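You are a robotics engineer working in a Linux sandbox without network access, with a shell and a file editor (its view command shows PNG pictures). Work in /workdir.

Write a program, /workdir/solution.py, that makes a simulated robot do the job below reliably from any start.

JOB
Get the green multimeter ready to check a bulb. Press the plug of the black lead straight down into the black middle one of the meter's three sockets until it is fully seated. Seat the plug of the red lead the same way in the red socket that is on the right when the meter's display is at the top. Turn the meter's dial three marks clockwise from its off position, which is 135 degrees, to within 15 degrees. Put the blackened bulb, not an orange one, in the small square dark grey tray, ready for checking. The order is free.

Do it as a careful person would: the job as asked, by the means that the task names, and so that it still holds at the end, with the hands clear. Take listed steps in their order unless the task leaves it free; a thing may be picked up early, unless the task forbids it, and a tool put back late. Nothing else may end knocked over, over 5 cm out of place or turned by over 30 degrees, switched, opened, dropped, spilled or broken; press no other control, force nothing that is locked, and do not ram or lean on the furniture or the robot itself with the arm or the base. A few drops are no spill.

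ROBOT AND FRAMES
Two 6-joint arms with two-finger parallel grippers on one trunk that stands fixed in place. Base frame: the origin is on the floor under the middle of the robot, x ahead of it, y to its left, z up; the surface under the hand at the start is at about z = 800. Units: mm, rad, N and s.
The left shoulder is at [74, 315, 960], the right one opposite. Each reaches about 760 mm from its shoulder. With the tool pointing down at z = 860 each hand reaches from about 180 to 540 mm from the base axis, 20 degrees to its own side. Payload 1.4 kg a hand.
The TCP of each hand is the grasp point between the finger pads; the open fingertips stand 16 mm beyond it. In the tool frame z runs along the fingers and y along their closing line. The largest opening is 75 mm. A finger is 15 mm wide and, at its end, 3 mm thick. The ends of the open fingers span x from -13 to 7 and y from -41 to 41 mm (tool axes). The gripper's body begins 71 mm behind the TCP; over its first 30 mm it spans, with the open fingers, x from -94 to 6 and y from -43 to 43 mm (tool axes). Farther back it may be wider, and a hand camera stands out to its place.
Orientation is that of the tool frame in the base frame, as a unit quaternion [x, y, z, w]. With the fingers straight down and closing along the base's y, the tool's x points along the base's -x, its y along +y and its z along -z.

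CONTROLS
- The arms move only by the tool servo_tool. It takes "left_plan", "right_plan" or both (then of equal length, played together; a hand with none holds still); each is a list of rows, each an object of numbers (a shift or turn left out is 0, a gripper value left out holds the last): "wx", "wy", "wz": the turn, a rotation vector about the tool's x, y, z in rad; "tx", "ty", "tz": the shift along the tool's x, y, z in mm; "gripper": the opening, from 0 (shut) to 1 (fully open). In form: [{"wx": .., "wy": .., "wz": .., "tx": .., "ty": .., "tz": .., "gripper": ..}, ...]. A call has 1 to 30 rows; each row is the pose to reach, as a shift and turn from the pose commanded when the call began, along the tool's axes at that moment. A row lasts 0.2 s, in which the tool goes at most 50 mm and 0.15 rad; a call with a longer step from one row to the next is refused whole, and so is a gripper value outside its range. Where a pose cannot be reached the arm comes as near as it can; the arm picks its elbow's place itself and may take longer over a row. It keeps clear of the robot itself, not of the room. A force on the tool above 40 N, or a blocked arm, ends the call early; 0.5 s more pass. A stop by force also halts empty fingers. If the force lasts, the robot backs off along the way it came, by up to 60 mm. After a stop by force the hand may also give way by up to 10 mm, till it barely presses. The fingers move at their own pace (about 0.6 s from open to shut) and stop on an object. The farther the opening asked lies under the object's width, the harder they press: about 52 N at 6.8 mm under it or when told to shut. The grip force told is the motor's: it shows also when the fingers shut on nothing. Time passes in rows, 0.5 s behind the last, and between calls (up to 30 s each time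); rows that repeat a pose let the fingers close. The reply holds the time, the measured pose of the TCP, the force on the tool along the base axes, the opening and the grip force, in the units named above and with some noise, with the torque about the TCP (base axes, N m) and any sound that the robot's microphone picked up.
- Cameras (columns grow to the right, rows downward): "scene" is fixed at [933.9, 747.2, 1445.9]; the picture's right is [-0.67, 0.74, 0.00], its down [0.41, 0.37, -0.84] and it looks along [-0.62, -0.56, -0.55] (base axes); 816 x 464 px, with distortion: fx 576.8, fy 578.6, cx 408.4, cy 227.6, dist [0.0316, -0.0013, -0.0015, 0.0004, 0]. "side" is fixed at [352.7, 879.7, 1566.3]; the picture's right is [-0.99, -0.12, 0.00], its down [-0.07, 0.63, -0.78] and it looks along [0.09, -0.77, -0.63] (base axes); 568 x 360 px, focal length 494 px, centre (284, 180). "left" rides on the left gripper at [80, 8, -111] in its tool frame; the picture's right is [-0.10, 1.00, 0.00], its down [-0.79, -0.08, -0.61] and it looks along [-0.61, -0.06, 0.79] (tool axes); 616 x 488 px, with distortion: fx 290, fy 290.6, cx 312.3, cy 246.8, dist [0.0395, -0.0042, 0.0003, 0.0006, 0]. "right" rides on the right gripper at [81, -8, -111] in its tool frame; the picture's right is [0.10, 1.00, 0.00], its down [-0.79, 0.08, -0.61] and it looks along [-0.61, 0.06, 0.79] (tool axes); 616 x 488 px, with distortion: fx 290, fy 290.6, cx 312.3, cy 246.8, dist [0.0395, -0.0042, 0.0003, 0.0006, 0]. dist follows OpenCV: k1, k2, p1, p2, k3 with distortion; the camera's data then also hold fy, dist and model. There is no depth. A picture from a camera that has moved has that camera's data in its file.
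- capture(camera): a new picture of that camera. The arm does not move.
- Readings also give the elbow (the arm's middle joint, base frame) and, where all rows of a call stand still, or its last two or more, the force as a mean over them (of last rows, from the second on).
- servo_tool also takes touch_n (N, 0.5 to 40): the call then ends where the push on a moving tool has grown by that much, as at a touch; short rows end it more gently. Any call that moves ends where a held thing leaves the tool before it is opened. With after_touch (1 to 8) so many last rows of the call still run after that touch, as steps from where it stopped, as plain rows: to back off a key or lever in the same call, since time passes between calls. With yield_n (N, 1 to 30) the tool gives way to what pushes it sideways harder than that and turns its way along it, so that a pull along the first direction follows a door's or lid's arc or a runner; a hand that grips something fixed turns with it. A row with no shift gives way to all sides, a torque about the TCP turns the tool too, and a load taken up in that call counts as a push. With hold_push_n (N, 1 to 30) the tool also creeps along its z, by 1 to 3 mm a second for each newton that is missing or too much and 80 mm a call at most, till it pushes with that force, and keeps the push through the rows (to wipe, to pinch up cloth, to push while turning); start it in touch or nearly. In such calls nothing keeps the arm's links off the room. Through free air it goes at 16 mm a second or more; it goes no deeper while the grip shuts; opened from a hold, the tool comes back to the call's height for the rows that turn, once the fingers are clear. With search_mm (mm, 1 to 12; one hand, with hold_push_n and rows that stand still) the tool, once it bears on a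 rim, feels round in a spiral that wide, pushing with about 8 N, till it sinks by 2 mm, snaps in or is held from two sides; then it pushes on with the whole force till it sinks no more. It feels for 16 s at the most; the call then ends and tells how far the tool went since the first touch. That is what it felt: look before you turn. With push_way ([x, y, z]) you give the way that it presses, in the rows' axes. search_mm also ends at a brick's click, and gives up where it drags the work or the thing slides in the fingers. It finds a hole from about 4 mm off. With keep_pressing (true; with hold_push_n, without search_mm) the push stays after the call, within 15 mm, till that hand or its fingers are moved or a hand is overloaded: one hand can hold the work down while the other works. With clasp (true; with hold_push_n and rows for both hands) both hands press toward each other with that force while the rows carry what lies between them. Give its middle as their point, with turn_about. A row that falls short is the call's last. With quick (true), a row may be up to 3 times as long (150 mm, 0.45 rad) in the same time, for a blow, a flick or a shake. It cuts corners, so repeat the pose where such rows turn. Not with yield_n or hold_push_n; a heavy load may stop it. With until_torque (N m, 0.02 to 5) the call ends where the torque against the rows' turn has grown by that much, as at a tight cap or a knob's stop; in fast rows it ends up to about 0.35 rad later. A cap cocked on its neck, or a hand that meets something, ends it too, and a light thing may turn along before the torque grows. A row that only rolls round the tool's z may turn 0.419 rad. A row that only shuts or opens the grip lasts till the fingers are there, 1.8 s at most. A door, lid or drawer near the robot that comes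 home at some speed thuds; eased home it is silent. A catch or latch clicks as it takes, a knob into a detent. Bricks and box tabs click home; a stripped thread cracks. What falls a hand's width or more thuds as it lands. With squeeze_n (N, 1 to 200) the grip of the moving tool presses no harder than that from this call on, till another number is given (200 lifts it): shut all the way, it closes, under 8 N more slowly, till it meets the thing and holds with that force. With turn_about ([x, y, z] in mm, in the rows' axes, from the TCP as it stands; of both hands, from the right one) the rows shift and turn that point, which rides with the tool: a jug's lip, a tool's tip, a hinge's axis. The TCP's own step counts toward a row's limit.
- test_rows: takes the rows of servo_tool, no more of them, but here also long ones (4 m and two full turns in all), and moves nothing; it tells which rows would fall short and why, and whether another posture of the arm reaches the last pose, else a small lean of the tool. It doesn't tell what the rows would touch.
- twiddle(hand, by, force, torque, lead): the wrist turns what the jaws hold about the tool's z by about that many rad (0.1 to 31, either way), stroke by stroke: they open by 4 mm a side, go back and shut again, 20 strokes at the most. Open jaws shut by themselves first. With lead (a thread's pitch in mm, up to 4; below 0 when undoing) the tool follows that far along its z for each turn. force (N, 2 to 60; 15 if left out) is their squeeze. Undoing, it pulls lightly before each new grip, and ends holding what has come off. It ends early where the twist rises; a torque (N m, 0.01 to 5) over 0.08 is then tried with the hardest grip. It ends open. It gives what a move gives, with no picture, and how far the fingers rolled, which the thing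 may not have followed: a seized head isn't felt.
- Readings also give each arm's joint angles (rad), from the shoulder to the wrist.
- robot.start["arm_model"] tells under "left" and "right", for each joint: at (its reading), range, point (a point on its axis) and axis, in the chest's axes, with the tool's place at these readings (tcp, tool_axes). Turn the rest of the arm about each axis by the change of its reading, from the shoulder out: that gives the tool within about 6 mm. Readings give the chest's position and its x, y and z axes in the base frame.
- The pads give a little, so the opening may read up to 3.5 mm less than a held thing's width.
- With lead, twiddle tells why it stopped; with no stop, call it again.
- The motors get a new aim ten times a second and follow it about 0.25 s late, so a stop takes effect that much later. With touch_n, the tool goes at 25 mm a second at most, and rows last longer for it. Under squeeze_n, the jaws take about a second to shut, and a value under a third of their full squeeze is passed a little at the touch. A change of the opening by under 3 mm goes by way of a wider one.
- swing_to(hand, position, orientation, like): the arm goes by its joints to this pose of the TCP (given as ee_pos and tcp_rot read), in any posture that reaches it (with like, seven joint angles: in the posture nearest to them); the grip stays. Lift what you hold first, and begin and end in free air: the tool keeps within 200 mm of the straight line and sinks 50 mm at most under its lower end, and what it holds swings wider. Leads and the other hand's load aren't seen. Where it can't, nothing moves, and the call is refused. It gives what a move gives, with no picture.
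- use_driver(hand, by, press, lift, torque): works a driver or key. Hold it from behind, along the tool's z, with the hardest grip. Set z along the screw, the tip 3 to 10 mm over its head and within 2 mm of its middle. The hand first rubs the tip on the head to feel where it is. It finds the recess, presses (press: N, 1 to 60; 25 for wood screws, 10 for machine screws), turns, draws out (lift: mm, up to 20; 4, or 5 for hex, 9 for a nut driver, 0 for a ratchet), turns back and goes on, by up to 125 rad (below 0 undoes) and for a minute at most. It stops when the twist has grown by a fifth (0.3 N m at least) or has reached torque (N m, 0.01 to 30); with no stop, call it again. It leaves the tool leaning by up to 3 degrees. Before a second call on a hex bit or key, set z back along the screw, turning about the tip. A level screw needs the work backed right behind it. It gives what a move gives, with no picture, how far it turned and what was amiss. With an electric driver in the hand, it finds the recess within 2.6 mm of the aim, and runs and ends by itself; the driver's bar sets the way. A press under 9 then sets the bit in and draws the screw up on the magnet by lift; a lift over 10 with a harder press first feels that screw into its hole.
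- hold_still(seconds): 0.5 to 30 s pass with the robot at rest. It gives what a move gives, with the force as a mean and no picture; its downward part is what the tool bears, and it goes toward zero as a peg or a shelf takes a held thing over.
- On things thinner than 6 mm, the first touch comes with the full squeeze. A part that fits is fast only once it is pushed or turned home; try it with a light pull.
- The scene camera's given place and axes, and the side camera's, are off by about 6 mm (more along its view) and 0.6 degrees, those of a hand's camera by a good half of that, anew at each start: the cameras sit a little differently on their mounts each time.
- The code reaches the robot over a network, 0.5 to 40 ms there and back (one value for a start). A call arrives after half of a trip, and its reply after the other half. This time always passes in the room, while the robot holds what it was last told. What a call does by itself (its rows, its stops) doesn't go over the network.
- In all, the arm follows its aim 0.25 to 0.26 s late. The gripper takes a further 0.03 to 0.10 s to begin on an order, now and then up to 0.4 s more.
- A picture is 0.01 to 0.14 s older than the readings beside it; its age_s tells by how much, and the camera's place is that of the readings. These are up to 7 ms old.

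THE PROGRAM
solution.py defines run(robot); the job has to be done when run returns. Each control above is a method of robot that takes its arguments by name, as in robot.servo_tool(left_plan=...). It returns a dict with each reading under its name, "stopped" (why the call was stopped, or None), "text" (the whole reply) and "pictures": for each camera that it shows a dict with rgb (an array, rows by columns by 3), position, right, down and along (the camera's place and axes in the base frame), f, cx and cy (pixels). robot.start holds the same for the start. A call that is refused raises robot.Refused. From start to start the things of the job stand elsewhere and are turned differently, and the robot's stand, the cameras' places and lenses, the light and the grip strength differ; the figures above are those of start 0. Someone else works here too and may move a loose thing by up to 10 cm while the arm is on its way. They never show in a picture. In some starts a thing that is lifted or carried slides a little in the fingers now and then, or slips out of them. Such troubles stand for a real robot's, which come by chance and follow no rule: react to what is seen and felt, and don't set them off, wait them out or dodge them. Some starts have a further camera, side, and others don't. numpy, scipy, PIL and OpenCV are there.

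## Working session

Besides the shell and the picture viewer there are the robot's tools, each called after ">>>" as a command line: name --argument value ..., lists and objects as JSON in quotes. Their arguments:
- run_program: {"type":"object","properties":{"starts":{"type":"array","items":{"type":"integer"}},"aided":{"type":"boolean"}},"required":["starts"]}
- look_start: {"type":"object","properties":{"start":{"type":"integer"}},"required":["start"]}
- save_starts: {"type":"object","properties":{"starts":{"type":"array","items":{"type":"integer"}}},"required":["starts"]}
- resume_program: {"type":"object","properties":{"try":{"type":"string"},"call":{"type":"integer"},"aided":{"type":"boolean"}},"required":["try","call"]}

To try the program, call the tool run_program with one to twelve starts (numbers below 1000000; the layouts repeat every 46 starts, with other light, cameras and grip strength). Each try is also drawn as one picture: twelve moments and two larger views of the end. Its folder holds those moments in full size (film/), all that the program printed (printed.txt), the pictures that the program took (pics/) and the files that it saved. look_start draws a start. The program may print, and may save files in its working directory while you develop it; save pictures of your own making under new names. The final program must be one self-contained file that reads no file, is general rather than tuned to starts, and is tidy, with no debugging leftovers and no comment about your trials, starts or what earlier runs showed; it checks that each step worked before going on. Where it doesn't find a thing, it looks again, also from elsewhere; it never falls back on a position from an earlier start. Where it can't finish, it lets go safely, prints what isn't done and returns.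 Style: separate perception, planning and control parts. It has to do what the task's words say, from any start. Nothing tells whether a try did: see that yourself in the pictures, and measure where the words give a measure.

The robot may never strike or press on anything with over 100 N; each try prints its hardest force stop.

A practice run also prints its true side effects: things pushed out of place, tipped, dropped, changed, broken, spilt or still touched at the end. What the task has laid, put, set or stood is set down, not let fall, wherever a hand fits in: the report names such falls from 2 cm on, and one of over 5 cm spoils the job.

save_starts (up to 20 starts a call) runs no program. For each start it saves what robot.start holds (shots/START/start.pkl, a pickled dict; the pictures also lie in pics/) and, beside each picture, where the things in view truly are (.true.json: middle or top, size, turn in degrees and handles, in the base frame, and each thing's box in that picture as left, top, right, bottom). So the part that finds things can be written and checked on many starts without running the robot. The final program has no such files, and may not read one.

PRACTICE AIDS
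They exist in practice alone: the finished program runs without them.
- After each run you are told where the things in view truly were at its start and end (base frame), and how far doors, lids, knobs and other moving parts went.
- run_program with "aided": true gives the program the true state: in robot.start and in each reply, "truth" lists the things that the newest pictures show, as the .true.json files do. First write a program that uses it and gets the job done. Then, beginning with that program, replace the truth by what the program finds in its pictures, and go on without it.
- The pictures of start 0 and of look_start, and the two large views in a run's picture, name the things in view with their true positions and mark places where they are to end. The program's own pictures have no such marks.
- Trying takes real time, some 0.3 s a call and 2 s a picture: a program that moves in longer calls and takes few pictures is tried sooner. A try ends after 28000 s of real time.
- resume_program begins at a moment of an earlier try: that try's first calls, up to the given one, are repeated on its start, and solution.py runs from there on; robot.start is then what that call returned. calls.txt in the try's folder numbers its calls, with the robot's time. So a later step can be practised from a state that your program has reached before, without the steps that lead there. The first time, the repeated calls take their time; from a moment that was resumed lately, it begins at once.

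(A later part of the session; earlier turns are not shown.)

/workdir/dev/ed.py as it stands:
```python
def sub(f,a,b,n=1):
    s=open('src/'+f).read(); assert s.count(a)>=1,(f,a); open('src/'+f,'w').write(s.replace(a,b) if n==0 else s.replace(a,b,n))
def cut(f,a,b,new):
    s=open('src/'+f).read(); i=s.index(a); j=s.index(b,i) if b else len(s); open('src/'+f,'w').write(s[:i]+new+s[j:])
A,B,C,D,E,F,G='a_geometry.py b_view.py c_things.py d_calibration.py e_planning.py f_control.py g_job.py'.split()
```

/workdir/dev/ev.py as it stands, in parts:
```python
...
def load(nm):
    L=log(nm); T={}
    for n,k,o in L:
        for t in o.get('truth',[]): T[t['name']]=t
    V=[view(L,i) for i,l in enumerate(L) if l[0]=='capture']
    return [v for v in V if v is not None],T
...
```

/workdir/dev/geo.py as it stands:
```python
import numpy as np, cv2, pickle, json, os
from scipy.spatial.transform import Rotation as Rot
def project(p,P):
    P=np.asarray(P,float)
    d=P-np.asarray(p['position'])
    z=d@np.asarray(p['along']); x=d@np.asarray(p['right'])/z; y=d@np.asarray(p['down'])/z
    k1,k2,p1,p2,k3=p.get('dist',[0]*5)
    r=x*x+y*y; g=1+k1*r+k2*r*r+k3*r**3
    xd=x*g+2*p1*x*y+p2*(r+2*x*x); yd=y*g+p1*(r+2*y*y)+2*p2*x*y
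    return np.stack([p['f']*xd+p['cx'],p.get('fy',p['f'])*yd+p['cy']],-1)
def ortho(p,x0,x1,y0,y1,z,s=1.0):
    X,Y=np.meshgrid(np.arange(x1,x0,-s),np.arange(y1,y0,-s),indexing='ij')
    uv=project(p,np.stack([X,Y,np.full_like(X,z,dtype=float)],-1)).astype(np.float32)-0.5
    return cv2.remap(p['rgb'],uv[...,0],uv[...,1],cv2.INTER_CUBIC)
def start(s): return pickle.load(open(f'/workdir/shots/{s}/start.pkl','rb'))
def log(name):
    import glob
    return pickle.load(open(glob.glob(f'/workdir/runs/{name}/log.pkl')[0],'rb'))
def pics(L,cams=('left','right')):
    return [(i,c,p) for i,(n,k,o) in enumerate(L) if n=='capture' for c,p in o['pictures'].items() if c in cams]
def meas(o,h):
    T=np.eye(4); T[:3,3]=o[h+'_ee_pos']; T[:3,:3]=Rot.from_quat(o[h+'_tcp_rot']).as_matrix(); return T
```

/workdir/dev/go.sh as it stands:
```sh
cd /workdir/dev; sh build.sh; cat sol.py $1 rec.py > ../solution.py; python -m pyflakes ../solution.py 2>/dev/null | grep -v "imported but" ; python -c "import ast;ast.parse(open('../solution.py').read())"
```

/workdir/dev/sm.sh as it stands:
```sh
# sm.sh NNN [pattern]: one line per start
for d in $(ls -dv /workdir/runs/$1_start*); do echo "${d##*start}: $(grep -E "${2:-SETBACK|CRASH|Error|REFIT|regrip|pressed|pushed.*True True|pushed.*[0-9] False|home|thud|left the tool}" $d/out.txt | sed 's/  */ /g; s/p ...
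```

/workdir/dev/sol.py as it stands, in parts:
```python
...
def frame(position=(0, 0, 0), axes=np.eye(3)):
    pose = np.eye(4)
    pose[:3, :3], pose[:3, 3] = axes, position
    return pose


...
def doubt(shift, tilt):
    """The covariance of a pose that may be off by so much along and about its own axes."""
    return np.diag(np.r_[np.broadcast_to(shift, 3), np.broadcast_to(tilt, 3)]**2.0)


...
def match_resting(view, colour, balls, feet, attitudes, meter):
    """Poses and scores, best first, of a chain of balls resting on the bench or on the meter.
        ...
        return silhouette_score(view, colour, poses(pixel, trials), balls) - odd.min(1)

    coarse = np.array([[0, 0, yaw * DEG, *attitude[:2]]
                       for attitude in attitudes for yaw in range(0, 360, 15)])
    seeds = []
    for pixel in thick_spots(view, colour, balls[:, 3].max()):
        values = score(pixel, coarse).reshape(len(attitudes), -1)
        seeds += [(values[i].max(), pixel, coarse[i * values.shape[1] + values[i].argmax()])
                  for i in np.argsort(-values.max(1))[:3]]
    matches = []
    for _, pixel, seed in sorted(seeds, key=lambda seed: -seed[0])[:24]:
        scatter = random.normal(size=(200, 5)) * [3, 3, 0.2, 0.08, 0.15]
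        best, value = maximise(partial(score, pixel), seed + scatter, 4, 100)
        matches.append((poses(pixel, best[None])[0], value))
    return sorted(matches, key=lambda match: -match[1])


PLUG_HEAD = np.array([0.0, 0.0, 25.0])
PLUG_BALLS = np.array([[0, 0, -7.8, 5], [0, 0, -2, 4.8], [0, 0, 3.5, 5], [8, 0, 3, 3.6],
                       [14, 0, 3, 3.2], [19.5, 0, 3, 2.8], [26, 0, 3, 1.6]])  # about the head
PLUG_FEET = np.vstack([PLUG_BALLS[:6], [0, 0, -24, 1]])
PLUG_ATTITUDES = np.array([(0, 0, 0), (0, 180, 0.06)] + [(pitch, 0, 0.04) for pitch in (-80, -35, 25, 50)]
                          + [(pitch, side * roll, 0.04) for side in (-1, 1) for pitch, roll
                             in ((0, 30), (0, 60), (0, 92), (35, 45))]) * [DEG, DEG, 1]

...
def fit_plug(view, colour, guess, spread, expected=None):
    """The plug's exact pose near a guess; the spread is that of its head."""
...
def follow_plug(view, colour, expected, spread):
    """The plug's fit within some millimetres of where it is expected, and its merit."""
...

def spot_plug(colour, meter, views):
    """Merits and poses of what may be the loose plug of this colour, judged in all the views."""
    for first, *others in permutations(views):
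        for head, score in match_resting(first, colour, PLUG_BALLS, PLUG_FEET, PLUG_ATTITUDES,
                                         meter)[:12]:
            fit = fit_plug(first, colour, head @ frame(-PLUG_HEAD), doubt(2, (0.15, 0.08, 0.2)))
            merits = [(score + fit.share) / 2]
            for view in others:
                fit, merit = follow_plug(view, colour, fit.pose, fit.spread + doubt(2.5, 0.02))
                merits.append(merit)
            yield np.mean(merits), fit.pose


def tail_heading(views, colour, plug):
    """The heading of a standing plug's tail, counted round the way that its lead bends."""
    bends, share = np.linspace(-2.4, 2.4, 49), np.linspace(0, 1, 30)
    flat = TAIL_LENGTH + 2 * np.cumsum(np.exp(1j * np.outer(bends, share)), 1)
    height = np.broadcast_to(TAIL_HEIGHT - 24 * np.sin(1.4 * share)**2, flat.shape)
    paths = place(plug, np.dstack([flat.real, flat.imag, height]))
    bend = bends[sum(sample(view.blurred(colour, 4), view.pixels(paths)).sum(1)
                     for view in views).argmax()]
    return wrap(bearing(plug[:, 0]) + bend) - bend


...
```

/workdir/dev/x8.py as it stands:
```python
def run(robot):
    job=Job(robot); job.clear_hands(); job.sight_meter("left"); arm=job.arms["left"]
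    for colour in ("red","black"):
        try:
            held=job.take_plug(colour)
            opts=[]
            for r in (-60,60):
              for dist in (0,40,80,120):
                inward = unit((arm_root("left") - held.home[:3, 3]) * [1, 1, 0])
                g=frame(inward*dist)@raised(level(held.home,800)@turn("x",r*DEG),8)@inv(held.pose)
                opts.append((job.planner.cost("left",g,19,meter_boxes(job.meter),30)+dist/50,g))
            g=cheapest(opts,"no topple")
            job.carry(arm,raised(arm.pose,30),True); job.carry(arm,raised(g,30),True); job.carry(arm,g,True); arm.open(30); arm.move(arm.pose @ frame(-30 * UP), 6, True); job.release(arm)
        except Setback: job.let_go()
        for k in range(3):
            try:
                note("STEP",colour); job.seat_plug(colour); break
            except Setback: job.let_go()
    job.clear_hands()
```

```bash
cd /workdir/dev; python - <<'E'
from ed import *
sub(C,'(0, 92), (35, 45))])','(0, 92), (35, 45), (-40, 40))])')
sub(C,'for i in np.argsort(-values.max(1))[:3]]','for i in np.argsort(-values.max(1))[:5]]')
sub(C,'seed: -seed[0])[:24]','seed: -seed[0])[:60]')
cut(C,'def spot_plug','def tail_heading','''def spot_plug(colour, meter, views):
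    """Merits and poses of what may be the loose plug of this colour, judged in all the views."""
    for first, *others in permutations(views):
        matches = match_resting(first, colour, PLUG_BALLS, PLUG_FEET, PLUG_ATTITUDES, meter)
        for head, score in matches[:24]:
            fit = fit_plug(first, colour, head @ frame(-PLUG_HEAD), doubt(2, (0.15, 0.12, 0.2)))
            merits = [(score + fit.share) / 2]
            for view in others:
                fit, merit = follow_plug(view, colour, fit.pose, fit.spread + doubt(2.5, 0.02))
                merits.append(merit)
            yield np.mean(merits), fit.pose


''')
E
sh go.sh x8.py; python - <<'E'
from ev import *
V,T=load('015_start19'); W={v.i:v for v in V}
for ij in ((89,91),(105,107),(125,127),(130,132),(149,151),(95,97)):
    t=time.time(); r=sorted(spot_plug('black',W[ij[0]].d['meter'],[W[i] for i in ij]),key=lambda c:-c[0])
    print(ij,[(round(float(m),2),*p[:3,3].round().astype(int).tolist(),*Rotation.from_matrix(p[:3,:3]).as_euler('ZYX',True).round().tolist()) for m,p in r[:2]],round(time.time()-t,1))
E
sed -i 's/for r in (-60,60)/for r in (-70,70)/; s/turn("x",r\*DEG),8)/turn("x",r*DEG),25)/' x8.py; sh go.sh x8.py
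```

```text
(89, 91) [(0.75, 608, 176, 801, -143.0, -41.0, 24.0), (0.47, 628, 207, 794, 17.0, 31.0, -26.0)] 2.0
(105, 107) [(0.66, 601, 172, 800, 171.0, -52.0, 47.0), (0.61, 519, 214, 818, -133.0, -50.0, -36.0)] 2.0
(125, 127) [(0.67, 564, -302, 801, 62.0, 1.0, -65.0), (0.66, 563, -294, 804, 59.0, 4.0, -66.0)] 2.0
(130, 132) [(0.83, 608, 175, 800, -146.0, -43.0, 26.0), (0.7, 605, 177, 797, 177.0, -48.0, 43.0)] 2.0
(149, 151) [(0.73, 601, 177, 807, -33.0, 39.0, -66.0), (0.7, 526, 231, 806, -4.0, 60.0, 5.0)] 2.0
(95, 97) [(0.7, 527, -292, 816, 78.0, -5.0, 111.0), (0.67, 567, -301, 802, 66.0, 1.0, -71.0)] 2.0
```

>>> run_program --starts '[15,19,98,104]' --aided true

```text
start 15: the program ran to its end; ended at 334 s after 183 calls; force stops 0; side effects: none; picture: runs/016_start15/film.png
truly, at the start (base frame, mm): 
truly, at the end (base frame, mm): 
truly, parts that move: green multimeter dial turns from 0 (shut) to 180 (open) degrees: 0 at the start, 0 to 0 on the way, 0 at the end; green multimeter light button slides from 0 (shut) to 2 (open) mm: -0 at the start, -0 to -0 on the way, -0 at the end; green multimeter hold button slides from 0 (shut) to 2 (open) mm: -0 at the start, -0 to -0 on the way, -0 at the end; green multimeter max button slides from 0 (shut) to 2 (open) mm: -0 at the start, -0 to -0 on the way, -0 at the end; green multimeter rel button slides from 0 (shut) to 2 (open) mm: -0 at the start, -0 to -0 on the way, -0 at the end

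start 19: the program ran to its end; ended at 296 s after 164 calls; force stops 0; side effects: none; picture: runs/016_start19/film.png
truly, at the start (base frame, mm): 
truly, at the end (base frame, mm): 
truly, parts that move: green multimeter dial turns from 0 (shut) to 180 (open) degrees: 0 at the start, 0 to 0 on the way, 0 at the end; green multimeter rel button slides from 0 (shut) to 2 (open) mm: -0 at the start, -0 to -0 on the way, -0 at the end; green multimeter max button slides from 0 (shut) to 2 (open) mm: -0 at the start, -0 to -0 on the way, -0 at the end; green multimeter light button slides from 0 (shut) to 2 (open) mm: -0 at the start, -0 to -0 on the way, -0 at the end; green multimeter hold button slides from 0 (shut) to 2 (open) mm: -0 at the start, -0 to -0 on the way, -0 at the end

start 98: the program ran to its end; ended at 860 s after 458 calls; force stops 0; side effects: none; picture: runs/016_start98/film.png
truly, at the start (base frame, mm): 
truly, at the end (base frame, mm): black lead plug middle [556.0, 406.0, 816.0], turned 101.0 degrees; green multimeter middle [487.0, 7.0, 819.0], turned 7.0 degrees; red lead plug middle [512.0, -63.0, 841.0], turned -128.0 degrees; green multimeter dial middle [489.0, -10.0, 843.0], turned to 0.0 degrees (shut 0.0, open 180.0); blackened bulb middle [530.0, -151.0, 811.0], turned -90.0 degrees; small tray middle [399.0, -208.0, 810.0], turned -24.0 degrees; blue ring lug middle [591.0, -426.0, 803.0], turned -85.0 degrees; relay middle [610.0, -300.0, 820.0], turned -40.0 degrees; green ring lug middle [625.0, -414.0, 803.0], turned -89.0 degrees; right bench drawer middle [455.0, -590.0, 684.0], slid to 0.0 (shut 0.0, open 320.0); yellow ring lug middle [659.0, -402.0, 803.0],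 turned -93.0 degrees; green multimeter hold button middle [459.0, 30.0, 840.0], slid to -0.0 (shut 0.0, open 2.0); green multimeter light button middle [476.0, 32.0, 840.0], slid to -0.0 (shut 0.0, open 2.0); indicator bulb middle [675.0, 354.0, 811.0], turned -131.0 degrees; green multimeter max button middle [493.0, 34.0, 840.0], slid to -0.0 (shut 0.0, open 2.0); black bench probe middle [633.0, 198.0, 805.0], turned -170.0 degrees
truly, parts that move: green multimeter dial turns from 0 (shut) to 180 (open) degrees: 0 at the start, 0 to 0 on the way, 0 at the end; green multimeter hold button slides from 0 (shut) to 2 (open) mm: -0 at the start, -0 to -0 on the way, -0 at the end; green multimeter light button slides from 0 (shut) to 2 (open) mm: -0 at the start, -0 to -0 on the way, -0 at the end; green multimeter max button slides from 0 (shut) to 2 (open) mm: -0 at the start, -0 to -0 on the way, -0 at the end; green multimeter rel button slides from 0 (shut) to 2 (open) mm: -0 at the start, -0 to -0 on the way, -0 at the end; left bench drawer slides from 0 (shut) to 320 (open) mm: 0 at the start, 0 to 0 on the way, 0 at the end; right bench drawer slides from 0 (shut) to 320 (open) mm: 0 at the start, 0 to 0 on the way, 0 at the end

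start 104: the program ran to its end; ended at 321 s after 181 calls; force stops 0; side effects: none; picture: runs/016_start104/film.png
truly, at the start (base frame, mm): 
truly, at the end (base frame, mm): black lead plug middle [564.0, 1.0, 841.0], turned 39.0 degrees; green multimeter middle [485.0, 32.0, 819.0], turned 71.0 degrees; red lead plug middle [558.0, 25.0, 841.0], turned -69.0 degrees; green multimeter dial middle [501.0, 27.0, 843.0], turned to 0.0 degrees (shut 0.0, open 180.0); blackened bulb middle [480.0, -101.0, 811.0], turned -90.0 degrees; small tray middle [349.0, -197.0, 810.0], turned 56.0 degrees; blue ring lug middle [541.0, -376.0, 803.0], turned -85.0 degrees; green ring lug middle [575.0, -364.0, 803.0], turned -89.0 degrees; indicator bulb middle [607.0, 382.0, 811.0], turned -50.0 degrees; right bench drawer middle [405.0, -540.0, 684.0], slid to 0.0 (shut 0.0, open 320.0); black bench probe middle [577.0, 268.0, 805.0], turned 173.0 degrees; relay middle [560.0, -250.0, 820.0], turned -40.0 degrees; yellow ring lug middle [609.0, -352.0, 803.0], turned -93.0 degrees; socket wrench middle [565.0, -584.0, 806.0], turned -81.0 degrees; green multimeter rel button middle [468.0, 65.0, 840.0], slid to -0.0 (shut 0.0, open 2.0); blue phase wire middle [623.0, -479.0, 804.0]
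truly, parts that move: green multimeter dial turns from 0 (shut) to 180 (open) degrees: 0 at the start, 0 to 0 on the way, 0 at the end; green multimeter rel button slides from 0 (shut) to 2 (open) mm: -0 at the start, -0 to -0 on the way, -0 at the end; tester power switch turns from -16 (shut) to 16 (open) degrees: -16 at the start, -16 to -16 on the way, -16 at the end; green multimeter max button slides from 0 (shut) to 2 (open) mm: -0 at the start, -0 to -0 on the way, -0 at the end; green multimeter light button slides from 0 (shut) to 2 (open) mm: -0 at the start, -0 to -0 on the way, -0 at the end; green multimeter hold button slides from 0 (shut) to 2 (open) mm: -0 at the start, -0 to -0 on the way, -0 at the end; right bench drawer slides from 0 (shut) to 320 (open) mm: 0 at the start, 0 to 0 on the way, 0 at the end
```

```bash
cd /workdir/dev; sh sm.sh 016 "STEP|SETBACK|CRASH|Error|righting|no direct|grip left|pressed|pushed|expected" | cut -c1-1500
```

```text
15: 22 grip left 8.8 53.0;30 STEP red;46 grip left 9.0 53.0;61 p[-2. 0.9 -1.2];73 p[0.1 0.2 -7.4];75 P12 True 13.08 47.89;77 P15 True 13.01 59.61;93 grip left 9.0 53.1;101 STEP black;116 no direct hold;116 righting [385. 164. 802. -72. -2. 3.] [384. 188. 800. 0. 0. -19.] ;124 grip left 4.5 33.2;144 grip left 9.0 52.9;157 p[0.4 -0.2 -1.8];171 p[2.8 0.2 -5.5];173 P12 False 7.72 64.64;175 P15 True 12.45 74.81;177 P18 True 12.81 89.13;
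19: 21 grip left 8.9 56.0;21 SETBACK no topple;29 STEP red;42 grip left 8.9 55.3;55 p[1. 0.4 -7.4];57 P12 True 13.45 65.1;59 P15 True 13.55 80.78;77 grip left 8.9 55.6;85 STEP black;98 grip left 8.9 56.0;115 p[-2.8 1.3 0.];129 p[1.3 -1.7 0.3];142 p[1.1 -0.3 0.2];154 p[3.7 -0.2 -5.6];156 P12 True 13.08 81.53;158 P15 True 13.21 99.26;
98: 23 grip left 8.8 55.1;23 SETBACK no topple;34 STEP red;47 grip left 8.8 55.0;62 p[-1.6 0.7 0.];76 p[-1.2 -0.4 -0.1];86 p[3.3 -0.3 -6.1];88 P12 True 12.65 91.57;90 P15 True 12.71 0.0;99 no direct hold;99 righting [586. 329. 800. -15. 2. 29.] [586. 336. 800. 0. 0. 28.] [0;110 grip left 9.0 36.9;123 no direct hold;123 righting [581. 338. 799. -6. 0. 27.] [580. 341. 800. 0. 0. 27.] [0;133 grip left 9.4 30.0;146 no direct hold;146 righting [577. 345. 800. -14. 3. 23.] [576. 352. 800. 0. 0. 23.] [;154 grip left 9.4 29.8;167 no direct hold;167 righting [575. 354. 799. -15. 3. 21.] [575. 360. 800. 0. 0. 20.] [;176 grip left 9.2 32.1;185 SETBACK no way to take the black plug to its socket;187 STEP black;193 no direct hold;193 righting [573. 360. 800. -15. 3. 21.] [573. 367. 800. 0. 0. 21.] [;201 grip left 9.2 25.8;214 no direct hold;214 righting [572. 367. 799. -14. 3. 20.] [572. 373. 800. 0. 0. 20.] [;222 grip left 9.2 29.2;235 no direct hold;235 righting [570. 373. 799. -15. 3. 20.] [571. 379. 800. 0. 0. 19.] [;243 grip left 9.2 27.2;256 no direct hold;256 righting [570. 376. 798. -2. -1. 20.] [570. 377. 800. 0. 0. 20.] [;264 grip left 9.2 26.9;273 SETBACK no way to take the black plug to its socket;275 STEP black;281 no direct hold;281 righting [568. 376. 800. -14. 3. 20.] [569. 383. 800. 0. 0. 20.] [;289 grip left 9.2 26.3;302 no direct hold;302 righting [569. 382. 800. -15. 3. 18.] [570. 388. 800. 0. 0. 18.] [;310 grip left 9.2 26.8;323 no direct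 hold;323 righting [566. 388. 
104: 42 grip left 8.8 50.4;50 STEP red;63 grip left 9.0 50.2;80 p[2.7 -0.3 -5.8];82 P12 True 11.54 80.58;84 P15 True 11.68 99.15;100 grip left 8.8 50.0;100 SETBACK no topple;108 STEP black;121 grip left 8.8 49.6;137 p[-2.9 1. -0.4];151 p[2. 0. -0.5];163 p[0.4 -0.8 -0.5];171 p[-1.7 0.4 -6.7];173 P12 True 13.04 88.07;175 P15 True 13.11 107.94;
```

```bash
cd /workdir/dev; wc src/*.py; cat go.sh build.sh; cat src/e_planning.py
```

```text
  206  1067  7739 src/a_geometry.py
  219  1401 10785 src/b_view.py
  371  2456 19050 src/c_things.py
  111   608  5299 src/d_calibration.py
  274  1986 14701 src/e_planning.py
  156   852  7609 src/f_control.py
  411  2048 19491 src/g_job.py
 1748 10418 84674 total
cd /workdir/dev; sh build.sh; cat sol.py $1 rec.py > ../solution.py; python -m pyflakes ../solution.py 2>/dev/null | grep -v "imported but" ; python -c "import ast;ast.parse(open('../solution.py').read())"
cd /workdir/dev; cat src/*.py > sol.py


# ======================================================================================
# Planning
# ======================================================================================

TRAVEL_Z = 905.0  # with the TCP this high the hand clears everything on the bench
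CARRY_Z = 868.0  # and with its foot this high, a carried thing does
PRESSING_REACH = 645.0  # farther from its shoulder the soft arm cannot press a plug home
LEADS_FROM = np.array([WORK_AREA[1, 0], 250.0])  # the leads come from the far left of the bench
Box = namedtuple("Box", "pose half")


def box(pose, middle, half):
    return Box(pose @ frame(middle), np.array(half, float))


def plug_boxes(plug):
    return [box(plug, (0, 0, PLUG_HEIGHT / 2), (4.6, 4.6, PLUG_HEIGHT / 2)),
            box(plug, (14, 0, TAIL_HEIGHT), (14, 3, 3.5))]


def meter_boxes(meter, seated=()):
    """First the sweep of the dial's bar, then its disc, the case, the buttons, the seated plugs."""
    return [box(meter, DIAL, (19, 19, 14)), box(meter, DIAL, (19, 19, 4.5)),
            box(meter, (0, 0, -19), (*METER_HALF, 20)), box(meter, (0, 26.5, 0), (34, 7, 6)),
            *(part for plug in seated for part in plug_boxes(meter @ plug))]


def tray_boxes(tray):
    return [box(tray @ turn("z", k * np.pi / 2), (TRAY_HALF - 2, 0, 0),
                (2, TRAY_HALF, TRAY_HEIGHT / 2)) for k in range(4)]


@cache
def hand_points(hand, opening):
    """Points all over a hand, in the tool frame."""
    lines = [np.linspace(a, b, 7) for part in hand_parts(hand, opening)
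             for a, b in combinations(part, 2)]
    return np.unique(np.vstack(lines).round(1), axis=0)


def gaps(points, boxes):
    """How far each point is from the nearest box."""
    return np.min([(np.abs(place(inv(b.pose), points)) - b.half).max(1) for b in boxes], 0)


def fingertip_pose(point, heading, lean):
    """The tool pose that puts the lowest part of the fingertips at this point."""
    lowest = np.array([np.clip(1 + 12 * lean, -5, 6.8), 0, 15])
    pose = tool_pose(point, heading, lean) @ frame(-lowest)
    return raised(pose, point[2] - place(pose, FINGER)[:, 2].min())


def plug_hold(heading, lean):
    """The tool's pose in a plug's frame for a hold on its barrel."""
    return fingertip_pose(18.5 * UP, heading, lean)


def tail_hold(plug, cant, heading, lean):
    """The tool's pose in a lying plug's frame for a hold from above on its tail."""
    along = 18 - np.cos(heading) + 6 * abs(np.sin(heading))  # clear of the barrel
    spot = frame(place(plug, (along, 0, TAIL_HEIGHT))) @ turn("z", bearing(plug[:, 0]) + heading)
    return inv(plug) @ spot @ turn("x", cant) @ fingertip_pose(-2.5 * UP, 0, lean)


def globe_hold(heading, lean, cant):
    """The tool's pose in a bulb's frame for a hold on its globe, canted to one side."""
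    return turn("z", heading) @ turn("x", cant) @ fingertip_pose((8 * abs(cant) - 8) * UP, 0, lean)


def park_pose(hand):
    return tool_pose((290, 390 * SIDE[hand], 960), 0.35 * SIDE[hand], 0.2)


def cheapest(options, trouble):
    """The rest of the option whose first entry, its cost, is least."""
    best = min(options, key=lambda option: option[0], default=[np.inf])
    if best[0] == np.inf:
        raise Setback(trouble)
    return best[1:] if len(best) > 2 else best[1]


class HoleSearch:
    """Weighs where a socket's hole is, from where a pin was set down round its expected place."""

    SPOTS = np.moveaxis(np.mgrid[-10:10.1:0.25, -5:5.1:0.25], 0, -1)
    TOUCH = -1.0  # the height at which a pin reads when it stands on the meter's face

    def __init__(self, to_camera):
        self.slope = to_camera[2] / to_camera[0]
        self.aims, self.tips = [], []

    @property
    def face(self):
        return np.percentile([tip[2] for tip in self.tips], 70) if self.tips else self.TOUCH

    def sunk(self, tip):
        return self.face - tip[2] > 2.4

    def aim(self):
        """Where to set the pin down next, allowing for how it strayed the last times."""
        odds = (1 + ((self.SPOTS / [3.5, 1.8])**2).sum(-1))**-2.5
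        if self.tips:  # a pin that reads too high or low was misjudged along the sight line
            surprise = self.SPOTS[..., 0] * self.slope - (self.face - self.TOUCH)
            odds *= 0.03 + np.exp(-0.5 * (surprise / 1.0)**2)
        for tip in self.tips:
            near = np.exp(-(norm(self.SPOTS - tip[:2], axis=-1) / 1.4)**4)
            odds *= 1 + near * (3 if self.sunk(tip) else -0.9)
        best = self.SPOTS.reshape(-1, 2)[cv2.GaussianBlur(odds, (0, 0), 3).argmax()]
        strays = [tip[:2] - aim for aim, tip in zip(self.aims, self.tips)][-4:]
        self.aims.append(best - sum(strays) / (len(strays) + 0.7))
        return np.r_[self.aims[-1], self.face]


class Planner:
    """Chooses poses that an arm reaches with room to spare and that touch nothing."""

    def __init__(self, calibration):
        self.calibration = calibration

    def slack(self, hand, pose):
        """How far the joints are from their limits at this pose."""
        joints = self.calibration.joints(hand, pose)
        return np.minimum(joints - JOINT_LOW, JOINT_HIGH - joints).min()

    def cost(self, hand, pose, opening, boxes, lift=12.0):
        """How awkward it is to come down into a pose; infinite where that cannot be done."""
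        slack = min(self.slack(hand, pose), self.slack(hand, raised(pose, lift)))
        if slack < 0.04:
            return np.inf
        points = hand_points(hand, opening)
        placed = place(pose, points)
        room = np.minimum(gaps(placed, boxes), placed[:, 2] - BENCH_Z + 4)
        room = (room - 0.035 * norm(points, axis=1)).min()
        return np.inf if room < 0 else 0.15 / slack + 2 / (1 + room)

    def viewpoint(self, hand, target, swing, distance):
        """A pose high over the bench from which the hand's camera has the target in sight."""
        spot = camera_mount(hand)[:3, 3] + distance * np.array([-0.27, 0, 0.96])
        outward = bearing(target - arm_root(hand))
        options = []
        for lean, share, back in product(range(-5, 51, 5), (1, 0.5, 0), range(0, 451, 30)):
            pose = tool_pose(target, outward + share * swing, lean * DEG) @ frame(-spot)
            pose[:3, 3] -= back * turn("z", outward)[:3, 0]
            pose[2, 3] = max(pose[2, 3], TRAVEL_Z - 10)
            if self.slack(hand, pose) > 0.1:
                options.append((abs(lean - 5) + 25 * (1 - share) + back / 2, pose))
        return cheapest(options, "no place to look from")

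    def dial_stroke(self, meters, angles, seated):
        """The hand, its opening and its poses that take the dial's bar through these places of
        the meter and these angles, as far as one hold allows."""
        options = []
        for hand, quarter, lean in product(SIDE, range(4), range(0, 51, 5)):
            opening = 60 if quarter % 2 else 28  # across the bar's ends, or its sides
            poses = [meter @ fingertip_pose(DIAL + 7 * UP, quarter * np.pi / 2 - angle, lean * DEG)
                     for meter, angle in zip(meters, angles)]
            costs = list(takewhile(np.isfinite, (
                self.cost(hand, pose, opening, meter_boxes(meter, seated)[1:])
                for meter, pose in zip(meters, poses))))
            count = len(costs) if len(costs) == len(poses) else (len(costs) - 1) // 3 * 3 + 1
            if count > 1:
                options.append((max(costs[:count]) + lean / 30 + 1.5 * (quarter % 2) - 0.4 * count,
                                hand, opening, np.array(poses[:count])))
        return cheapest(options, "the dial is out of reach")

    def meter_shift(self, tray):
        """How the meter must be moved for the left hand to be able to press the plugs home."""
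        meter = self.calibration.meter()
        sockets = place(meter, [SOCKETS["black"], SOCKETS["red"]]) - arm_root("left")
        if norm(sockets[:, :2], axis=1).max() < PRESSING_REACH:
            return np.zeros(3)
        rim = place(meter, square(1, 9) * [*METER_HALF, 0] - 28 * UP)
        options = []
        for shift in (length * way for length in range(20, 151, 5) for way in ring(36)):
            if norm((sockets + shift)[:, :2], axis=1).max() < PRESSING_REACH - 20:
                room = 99 if tray is None else gaps(rim + shift, [box(tray, 0, [TRAY_HALF] * 3)]).min()
                options.append((norm(shift) + 2 * max(0, 10 - room), shift))
        return cheapest(options, "the meter is out of reach")

    def seating(self, colour, hold, trail, seated):
        """For a hold on a plug, options of cost and its seat on the meter.

        trail is the tail's heading less the hand's. The lead should run straight back to
        where it comes from: wound round, it would fall across the sockets."""
        meter = self.calibration.meter()
        socket = place(meter, SOCKETS[colour] * [1, 1, 0] - SEATED_DEPTH * UP)
        other = place(meter, SOCKETS["red" if colour == "black" else "black"])
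        taken = [part for plug in seated for part in plug_boxes(meter @ plug)]
        outward = bearing(socket - arm_root("left"))
        for swing in np.arange(-110, 111, 10) * DEG:
            yaw = outward + swing - heading_of(hold)
            plug = frame(socket) @ turn("z", yaw)
            toward_other = abs(wrap(yaw - bearing(other - socket)))
            tail = place(plug, between((5, 0, TAIL_HEIGHT), (30, 0, TAIL_HEIGHT), 6))
            if toward_other > 40 * DEG and (not taken or gaps(tail, taken).min() > 5):
                wound = outward + swing + trail - bearing(LEADS_FROM - socket[:2])
                cost = self.cost("left", plug @ hold, 17, meter_boxes(meter, seated), 20)
                cost += 0.3 * swing**2 + 0.5 * wound**2 + 2 * ramp(toward_other, 90 * DEG, 40 * DEG)
                yield cost, inv(meter) @ plug

    def plug_grasp(self, colour, plug, tail, seated, boxes):
        """The cost, hold and trail that are best both for taking a standing plug and for seating it.

        The closing fingers turn a plug whose tail lies askew between them."""
        outward = bearing(plug[:3, 3] - arm_root("left"))
        options = [(np.inf, None, None)]
        leans = np.arange(5, 53, 4) * DEG if plug[2, 2] > np.cos(40 * DEG) else ()
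        for trail, lean in product(np.arange(-2, 3) * np.pi, leans):
            skews = [skew for skew in np.arange(-60, 61, 10) * DEG
                     if abs(tail + skew - trail - outward) < JOINT_HIGH[5]]
            seats = self.seating(colour, plug_hold(-trail, lean), trail, seated) if skews else ()
            later = min((seat[0] for seat in seats), default=np.inf)
            for skew in skews if later < np.inf else ():
                hold = plug_hold(skew - trail, lean)
                options.append((later + self.cost("left", plug @ hold, 36, boxes) + 8 * skew**2
                                + 3 * (lean - 25 * DEG)**2 + 0.5 * abs(trail), hold, trail))
        return min(options, key=lambda option: option[0])

    def standings(self, plug, hold, boxes):
        """For a hold on a plug, options of cost and a pose on the bench as upright as can be."""
        head = place(plug, PLUG_HEAD)
        heading = bearing(2 * plug[:3, 0] + np.cross(plug[:3, 1], UP))
        roll = np.arctan2(plug[2, 1], plug[2, 2])
        rests = {0.0} | {roll - np.clip(roll, -most * DEG, most * DEG) for most in (60, 72)}
        outward = (head - arm_root("left")) * [1, 1, 0]
        for distance, yaw, rest in product(range(0, 241, 40), np.arange(-90, 91, 22.5) * DEG, rests):
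            stand = frame(head - distance * unit(outward)) @ turn("z", heading + yaw) @ turn("x", rest)
            stand = raised(stand, BENCH_Z + (PLUG_FEET[:, 3] - place(stand, PLUG_FEET[:, :3])[:, 2]).max())
            if gaps(place(stand, PLUG_FEET[:, :3]), boxes).min() > 20:
                stand = stand @ frame(-PLUG_HEAD)
                cost = self.cost("left", stand @ hold, 19, boxes, 30) + yaw**2 + 5 * abs(rest)
                yield cost + distance / 100 + 3 * ramp(norm(outward) - distance, 540, 700), stand

    def righting(self, plug, boxes):
        """For a plug that lies badly: how to take it, the hold once that is shut, where to stand it."""
        grips = [partial(plug_hold, lean=lean * DEG) for lean in range(-30, 61, 15)]
        if abs(plug[2, 1]) > 0.6 or plug[2, 2] < -0.5:
            grips = [partial(tail_hold, plug, cant, lean=lean * DEG)
                     for cant in (-0.2, 0, 0.2) for lean in range(0, 46, 15)]
        options = []
        for grip, end in product(grips, (0, np.pi)):
            cost, skew = min((self.cost("left", plug @ grip(end + skew), 24, boxes) + 4 * skew**2, skew)
                             for skew in np.arange(-45, 46, 15) * DEG)
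            for later, stand in self.standings(plug, grip(end), boxes) if cost < np.inf else ():
                options.append((cost + later, grip(end + skew), grip(end), stand))
        return cheapest(options, "no way to stand a plug up")

    def bulb_placings(self, hold, tray):
        """Options of cost and the tool's pose with the bulb lying in the tray."""
        boxes = meter_boxes(self.calibration.meter()) + tray_boxes(tray)
        for yaw in np.arange(0, 360, 15) * DEG:
            bulb = level(tray, BENCH_Z + TRAY_FLOOR + GLOBE_RADIUS) @ turn("z", yaw) @ frame(-BULB_MIDDLE)
            swing = wrap(heading_of(bulb @ hold) - bearing(tray[:3, 3] - arm_root("right")))
            yield self.cost("right", bulb @ hold, 33, boxes, 35) + 0.2 * swing**2, bulb @ hold

    def bulb_grasp(self, bulb, tray, view):
        """The tool's pose in the frame of the levelled bulb, for a hold on its globe."""
        bulb = level(bulb, bulb[2, 3])
        boxes = meter_boxes(self.calibration.meter()) + tray_boxes(tray)
        options = []
        for end, skew, lean, cant in product((0, np.pi), np.arange(-45, 46, 15) * DEG,
                                             np.arange(0, 41, 8) * DEG, np.arange(-20, 21, 10) * DEG):
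            hold = globe_hold(end + skew, lean, cant)
            cost = self.cost("right", bulb @ hold, 39, boxes + [box(bulb, (25, 0, -4), (9, 7, 7))])
            if cost < np.inf:
                points = place(bulb @ hold, hand_points("right", 39))
                low = view.pixels(points[points[:, 2] < BENCH_Z + 42])
                cost += 30 * sample(view.blurred("black", 2), low).mean()
                options.append((cost + 3 * skew**2 + 2 * lean + 8 * cant**2, hold))
        options.sort(key=lambda option: option[0])
        return cheapest(((cost + min(c for c, _ in self.bulb_placings(hold, tray)), hold)
                         for cost, hold in options[:40]), "no way to take the bulb to the tray")
```

```bash
cd /workdir/dev; cat src/f_control.py; cat rec.py; cat sm.sh; cat ed.py
```

```text
# ======================================================================================
# Control
# ======================================================================================

class Arm:
    """One arm, moved in true poses."""

    ROW_KEYS = ("tx", "ty", "tz", "wx", "wy", "wz")
    # How far each joint's aim can move before friction lets the joint follow.
    STICTION = np.array([0.0035, 0.017, -0.015, 0.010, 0.007, 0.007])
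    STIFFNESS = np.array([80e3, 80e3, 80e3, 10e3, 10e3, 10e3])  # of the joints, in N mm / rad
    MOST_LAG = np.array([118.0, 0.36])  # an arm that trails its aim by more counts as blocked

    def __init__(self, robot, hand, calibration, readings):
        self.robot, self.hand, self.calibration, self.readings = robot, hand, calibration, readings
        self.aim = self.joints

    @property
    def joints(self):
        axes = Rotation.from_quat(self.readings[self.hand + "_tcp_rot"]).as_matrix()
        return joints_for(self.hand, frame(self.readings[self.hand + "_ee_pos"], axes))

    @property
    def pose(self):
        return self.calibration.tool(self.hand, self.joints)

    @property
    def opening(self):
        return self.readings[self.hand + "_gripper_width"]

    def heard(self, sound):
        return any(line.startswith("heard") and sound in line
                   for line in self.readings["text"].splitlines())

    def play(self, path, opening=None, **options):
        """Run through these joint aims; gives whether the arm went through with them."""
        for first in range(0, len(path), 30):
            origin, rows = inv(tcp_pose(self.hand, self.aim)), []
            for joints in path[first:first + 30]:
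                self.aim = np.clip(joints, JOINT_LOW - 0.04, JOINT_HIGH)
                step = unscrew(origin @ tcp_pose(self.hand, self.aim))
                rows.append(dict(zip(self.ROW_KEYS, step.tolist())))
                if opening is not None:
                    rows[-1]["gripper"] = float(opening / OPEN)
            reply = self.robot.servo_tool(**{self.hand + "_plan": rows}, **options)
            self.readings.update(reply)
            if reply["stopped"] or "out of reach" in reply["text"]:
                self.aim = self.joints
                return False
        return True

    def nearest(self, pose):
        """The joints for a pose, which is drawn in toward the shoulder if it is too far out."""
        inward = unit((arm_root(self.hand) - pose[:3, 3]) * [1, 1, 0])
        for distance in range(0, 80, 2):
            joints = self.calibration.joints(self.hand, frame(distance * inward) @ pose)
            if joints[2] > JOINT_LOW[2] and joints[3] < JOINT_HIGH[3]:
                break
        return np.clip(joints, JOINT_LOW, JOINT_HIGH)

    def route(self, goal, stride, straight):
        """Joint aims from the present aim to a pose, at most stride apart."""
        first, last = self.aim, self.nearest(goal)
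        start = self.calibration.tool(self.hand, first)

        def waypoint(share):
            pose = start @ screw(share * unscrew(inv(start) @ goal))
            if not straight:
                swung = self.calibration.tool(self.hand, first + share * (last - first))
                pose = raised(swung, pose[2, 3] - swung[2, 3])
            return self.nearest(pose)

        for count in range(1, 200):
            path = [waypoint(share) for share in np.arange(1, count + 1) / count]
            poses = [tcp_pose(self.hand, joints) for joints in [first] + path]
            steps = np.array([unscrew(inv(a) @ b) for a, b in zip(poses, poses[1:])])
            if (norm(steps.reshape(-1, 2, 3), axis=2) < [stride, min(0.14, stride / 120)]).all():
                break
        return path

    def move(self, goal, stride=35.0, straight=False, opening=None, **options):
        return self.play(self.route(goal, stride, straight), opening, **options)

    def rise(self, height=TRAVEL_Z, stride=15.0):
        """Go straight up to this height, drawing the hand in where the reach ends."""
        goal = self.calibration.tool(self.hand, self.aim)
        if goal[2, 3] < height - 12:
            goal[2, 3] = height
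            self.move(goal, stride, True)

    def travel(self, goal, stride=35.0, opening=None):
        """Go to a pose, or to the place above it, at a height that clears the bench."""
        self.rise()
        if not self.move(raised(goal, max(0, TRAVEL_Z - 10 - goal[2, 3])), stride, opening=opening):
            raise Setback(f"the {self.hand} arm was held up on its way")

    def shiver(self, joints, strength=1.6, count=10):
        """Aims that swing ever less about these joints, so that friction leaves no offset."""
        return [joints + self.STICTION * strength * (-1)**i * (1 - i / count)
                for i in range(count + 1)]

    def settle(self, goal, tolerance=1.2, tries=3):
        """Come to rest on a nearby pose in free air."""
        for _ in range(tries):
            path = self.route(goal, 12, True)
            if not self.play(path + self.shiver(path[-1])):
                raise Setback(f"the {self.hand} hand met something")
            miss = norm(self.pose[:3, 3] - goal[:3, 3])
            if miss < tolerance:
                break
            if miss > 2.5:  # more than friction explains: the arm's command is not what was thought
                self.aim += 0.8 * (self.joints - self.aim)

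    def land(self, point, target, tolerance=0.0015):
        """Put a point of the tool down on a target a few millimetres below it.

        The light wrist joints take aim while friction holds the others; then the shoulder
        alone lowers the hand, on a path that friction cannot bend."""
        def turns():
            return np.linalg.solve(jacobian(self.hand, self.joints, point)[:, [1, 3, 4]],
                                   target - place(self.pose, point))

        for _ in range(5):
            if norm(turns()[1:]) < tolerance:
                break
            aim = np.r_[self.aim[:3], self.joints[3:5] + np.clip(turns()[1:], -0.05, 0.05), self.aim[5]]
            self.play(self.shiver(aim, np.array([0, 0, 0, 1.6, 1.6, 0]), 8))
        aim = self.aim.copy()
        aim[1] = self.joints[1] + turns()[0] + 1.8 * self.STICTION[1]
        self.play(list(np.linspace(self.aim, aim, 7)[1:]))

    def bearing_on(self, pose, point, force):
        """The joint aims at which the soft arm holds a pose while a point of it exerts a force."""
        joints = self.calibration.joints(self.hand, pose)
        give = force @ jacobian(self.hand, joints, point) / self.STIFFNESS
        lag = unscrew(inv(tcp_pose(self.hand, joints)) @ tcp_pose(self.hand, joints + give))
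        return joints + give / max(1, *norm(lag.reshape(2, 3), axis=1) / self.MOST_LAG)

    def press(self, pose, point, force, wobble=0.0):
        """Press down with a point of the tool, also leaning all round with the wobble's force."""
        aim = self.bearing_on(pose, point, -force * UP)
        path = list(np.linspace(self.aim, aim, 4 + int(np.abs(aim - self.aim).sum() / 0.05))[1:])
        if wobble:
            sideways = np.tile(ring(6), (2, 1)) * np.linspace(wobble, wobble / 2, 12)[:, None]
            path += [self.bearing_on(pose, point, lean - force * UP) for lean in sideways] + [aim]
        return self.play(path)

    def grip(self, squeeze):
        """Shut the fingers on what is between them; gives the opening that is left."""
        self.play([self.aim] * 7, 0, squeeze_n=squeeze)
        return self.opening

    def open(self, opening=OPEN):
        self.play([self.aim] * 3, opening)


import pickle, sys, time, traceback
class Rec:
    def __init__(s,robot):
        s.r=robot; s.start=robot.start; s.Refused=robot.Refused; s.log=[]; s.job=None; s.out=open('out.txt','w'); s.tr={}
    def __getattr__(s,n):
        f=getattr(s.r,n)
        def g(**k):
            out=f(**k); s.log.append((n,k,out))
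            for t in out.get('truth',[]):
                if any(w in t['name'] for w in('plug','bulb','tray','probe')) or t['name'].endswith('meter'):
                    o=s.tr.get(t['name']); c=np.array(t['centre'])
                    if o is None or norm(c-o[0])>6 or abs(t['tilt']-o[1])>8:
                        note('   TRUE',t['name'],t['centre'],t['yaw'],t['tilt']); s.tr[t['name']]=c,t['tilt']
            if n!='capture':
                extra=[l for l in out['text'].split('\n') if not l.startswith(('left_','right_','chest','clock','left joints','right joints','stops so far'))]
                if extra: note('   reply',*extra)
            return out
        return g
    def save(s): pickle.dump([('start',{},s.start)]+s.log,open('log.pkl','wb')); s.out.close()
def note(*a):
    np.set_printoptions(suppress=True,precision=1,linewidth=200)
    print(len(REC.log),*[round(float(x),2) if isinstance(x,(float,np.floating)) else x for x in a],file=REC.out)
def keep(**k): REC.log[-1][2].setdefault('dbg',{}).update(k)
def deg6(T): return None if T is None else unscrew(T)/[1,1,1,DEG,DEG,DEG]
def spy(owner,name,after):
    g=globals(); f=g.get(name) if owner is None else getattr(owner,name,None)
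    if f is None: return
    def w(*a,**k):
        r=f(*a,**k); after(r,*a,**k); return r
    if owner is None: g[name]=w
    else: setattr(owner,name,w)
def _look(r,s,hand,*a,**k):
    keep(pose=r[0].pose,tool=s.arms[hand].pose,meter=s.calibration.meter(),clear=np.packbits(r[0].clear>0),seen=r[1],mount=s.mounts[hand])
spy(Eyes,'look',_look)
spy(Eyes,'blank_robot',lambda r,s,*a:keep(pose=r.pose,meter=s.calibration.meter(),clear=np.packbits(r.clear>0)))
spy(None,'fit_meter',lambda f,v,g,*a:note('  meter fit',*((f.matched,f.share,deg6(inv(g)@f.pose)) if f else ['none'])))
spy(None,'fit_mount',lambda r,h,*a:note('mount',h,r[1],r[0][:3,3]))
spy(None,'spot_meter',lambda r,v:note('spot meter',deg6(r[0]),r[1]))
spy(None,'read_dial',lambda r,*a:note('dial',None if r is None else round(r/DEG)))
def spy_spot(name):
    f=globals()[name]
    def w(*a):
        r=sorted(f(*a),key=lambda c:-c[0]); note(name,a[0] if isinstance(a[0],str) else '',len(a[-1]),*[x for m,p in r[:2] for x in(m,deg6(p).round())]); return r
    globals()[name]=w
_depth=[0]
def _wrap_depth():
    f=spot_plug
    def w(*a):
        _depth[0]+=1
        try: return list(f(*a))
        finally: _depth[0]-=1
    globals()['spot_plug']=w
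_wrap_depth()
for _n in('spot_plug','spot_bulb','spot_tray'): spy_spot(_n)
def _follow(r,v,c,e,s,*a,**k):
    if not _depth[0]: note('  follow',c,r[1],r[0].matched,r[0].share,deg6(inv(e)@r[0].pose)); keep(plug=r[0].pose,expected=e,spread=s,colour=c)
spy(None,'follow_plug',_follow)
spy(Planner,'plug_grasp',lambda r,*a:note('plug grasp lean',round(np.arccos(-r[1][2,2])/DEG),'skew',round(wrap(heading_of(r[1])+r[2])/DEG),'trail',round(r[2]/DEG),'tail',round(a[3]/DEG),'cost',r[0]) if r[0]<np.inf else note('no direct hold'))
spy(Planner,'bulb_grasp',lambda r,*a:note('bulb grasp lean',round(np.arccos(-r[2,2])/DEG),'heading',round(bearing(r[:,1])/DEG-90)))
spy(Planner,'dial_stroke',lambda r,*a:note('stroke',r[0],r[1],len(r[2]),'lean',round(np.arccos(-r[2][0][2,2])/DEG)))
spy(Arm,'grip',lambda r,s,*a:note('grip',s.hand,r,s.readings[s.hand+'_finger_force']))
spy(Arm,'settle',lambda r,s,g,*a,**k:note('  settled',s.pose[:3,3]-g[:3,3]))
spy(Setback,'__init__',lambda r,s,*a:note('SETBACK',*a))
_run=run
def run(robot):
    global REC
    REC=Rec(robot)
    try: _run(REC)
    except Exception: note("CRASH",traceback.format_exc())
    finally: REC.save()
# sm.sh NNN [pattern]: one line per start
for d in $(ls -dv /workdir/runs/$1_start*); do echo "${d##*start}: $(grep -E "${2:-SETBACK|CRASH|Error|REFIT|regrip|pressed|pushed.*True True|pushed.*[0-9] False|home|thud|left the tool}" $d/out.txt | sed 's/  */ /g; s/pressed /p/; s/pushed /P/; s/True True //; s/reply //; s/\[ /[/g; s/ \]/]/g' | cut -c1-70 | tr '\n' ';')"; done
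def sub(f,a,b,n=1):
    s=open('src/'+f).read(); assert s.count(a)>=1,(f,a); open('src/'+f,'w').write(s.replace(a,b) if n==0 else s.replace(a,b,n))
def cut(f,a,b,new):
    s=open('src/'+f).read(); i=s.index(a); j=s.index(b,i) if b else len(s); open('src/'+f,'w').write(s[:i]+new+s[j:])
A,B,C,D,E,F,G='a_geometry.py b_view.py c_things.py d_calibration.py e_planning.py f_control.py g_job.py'.split()
```

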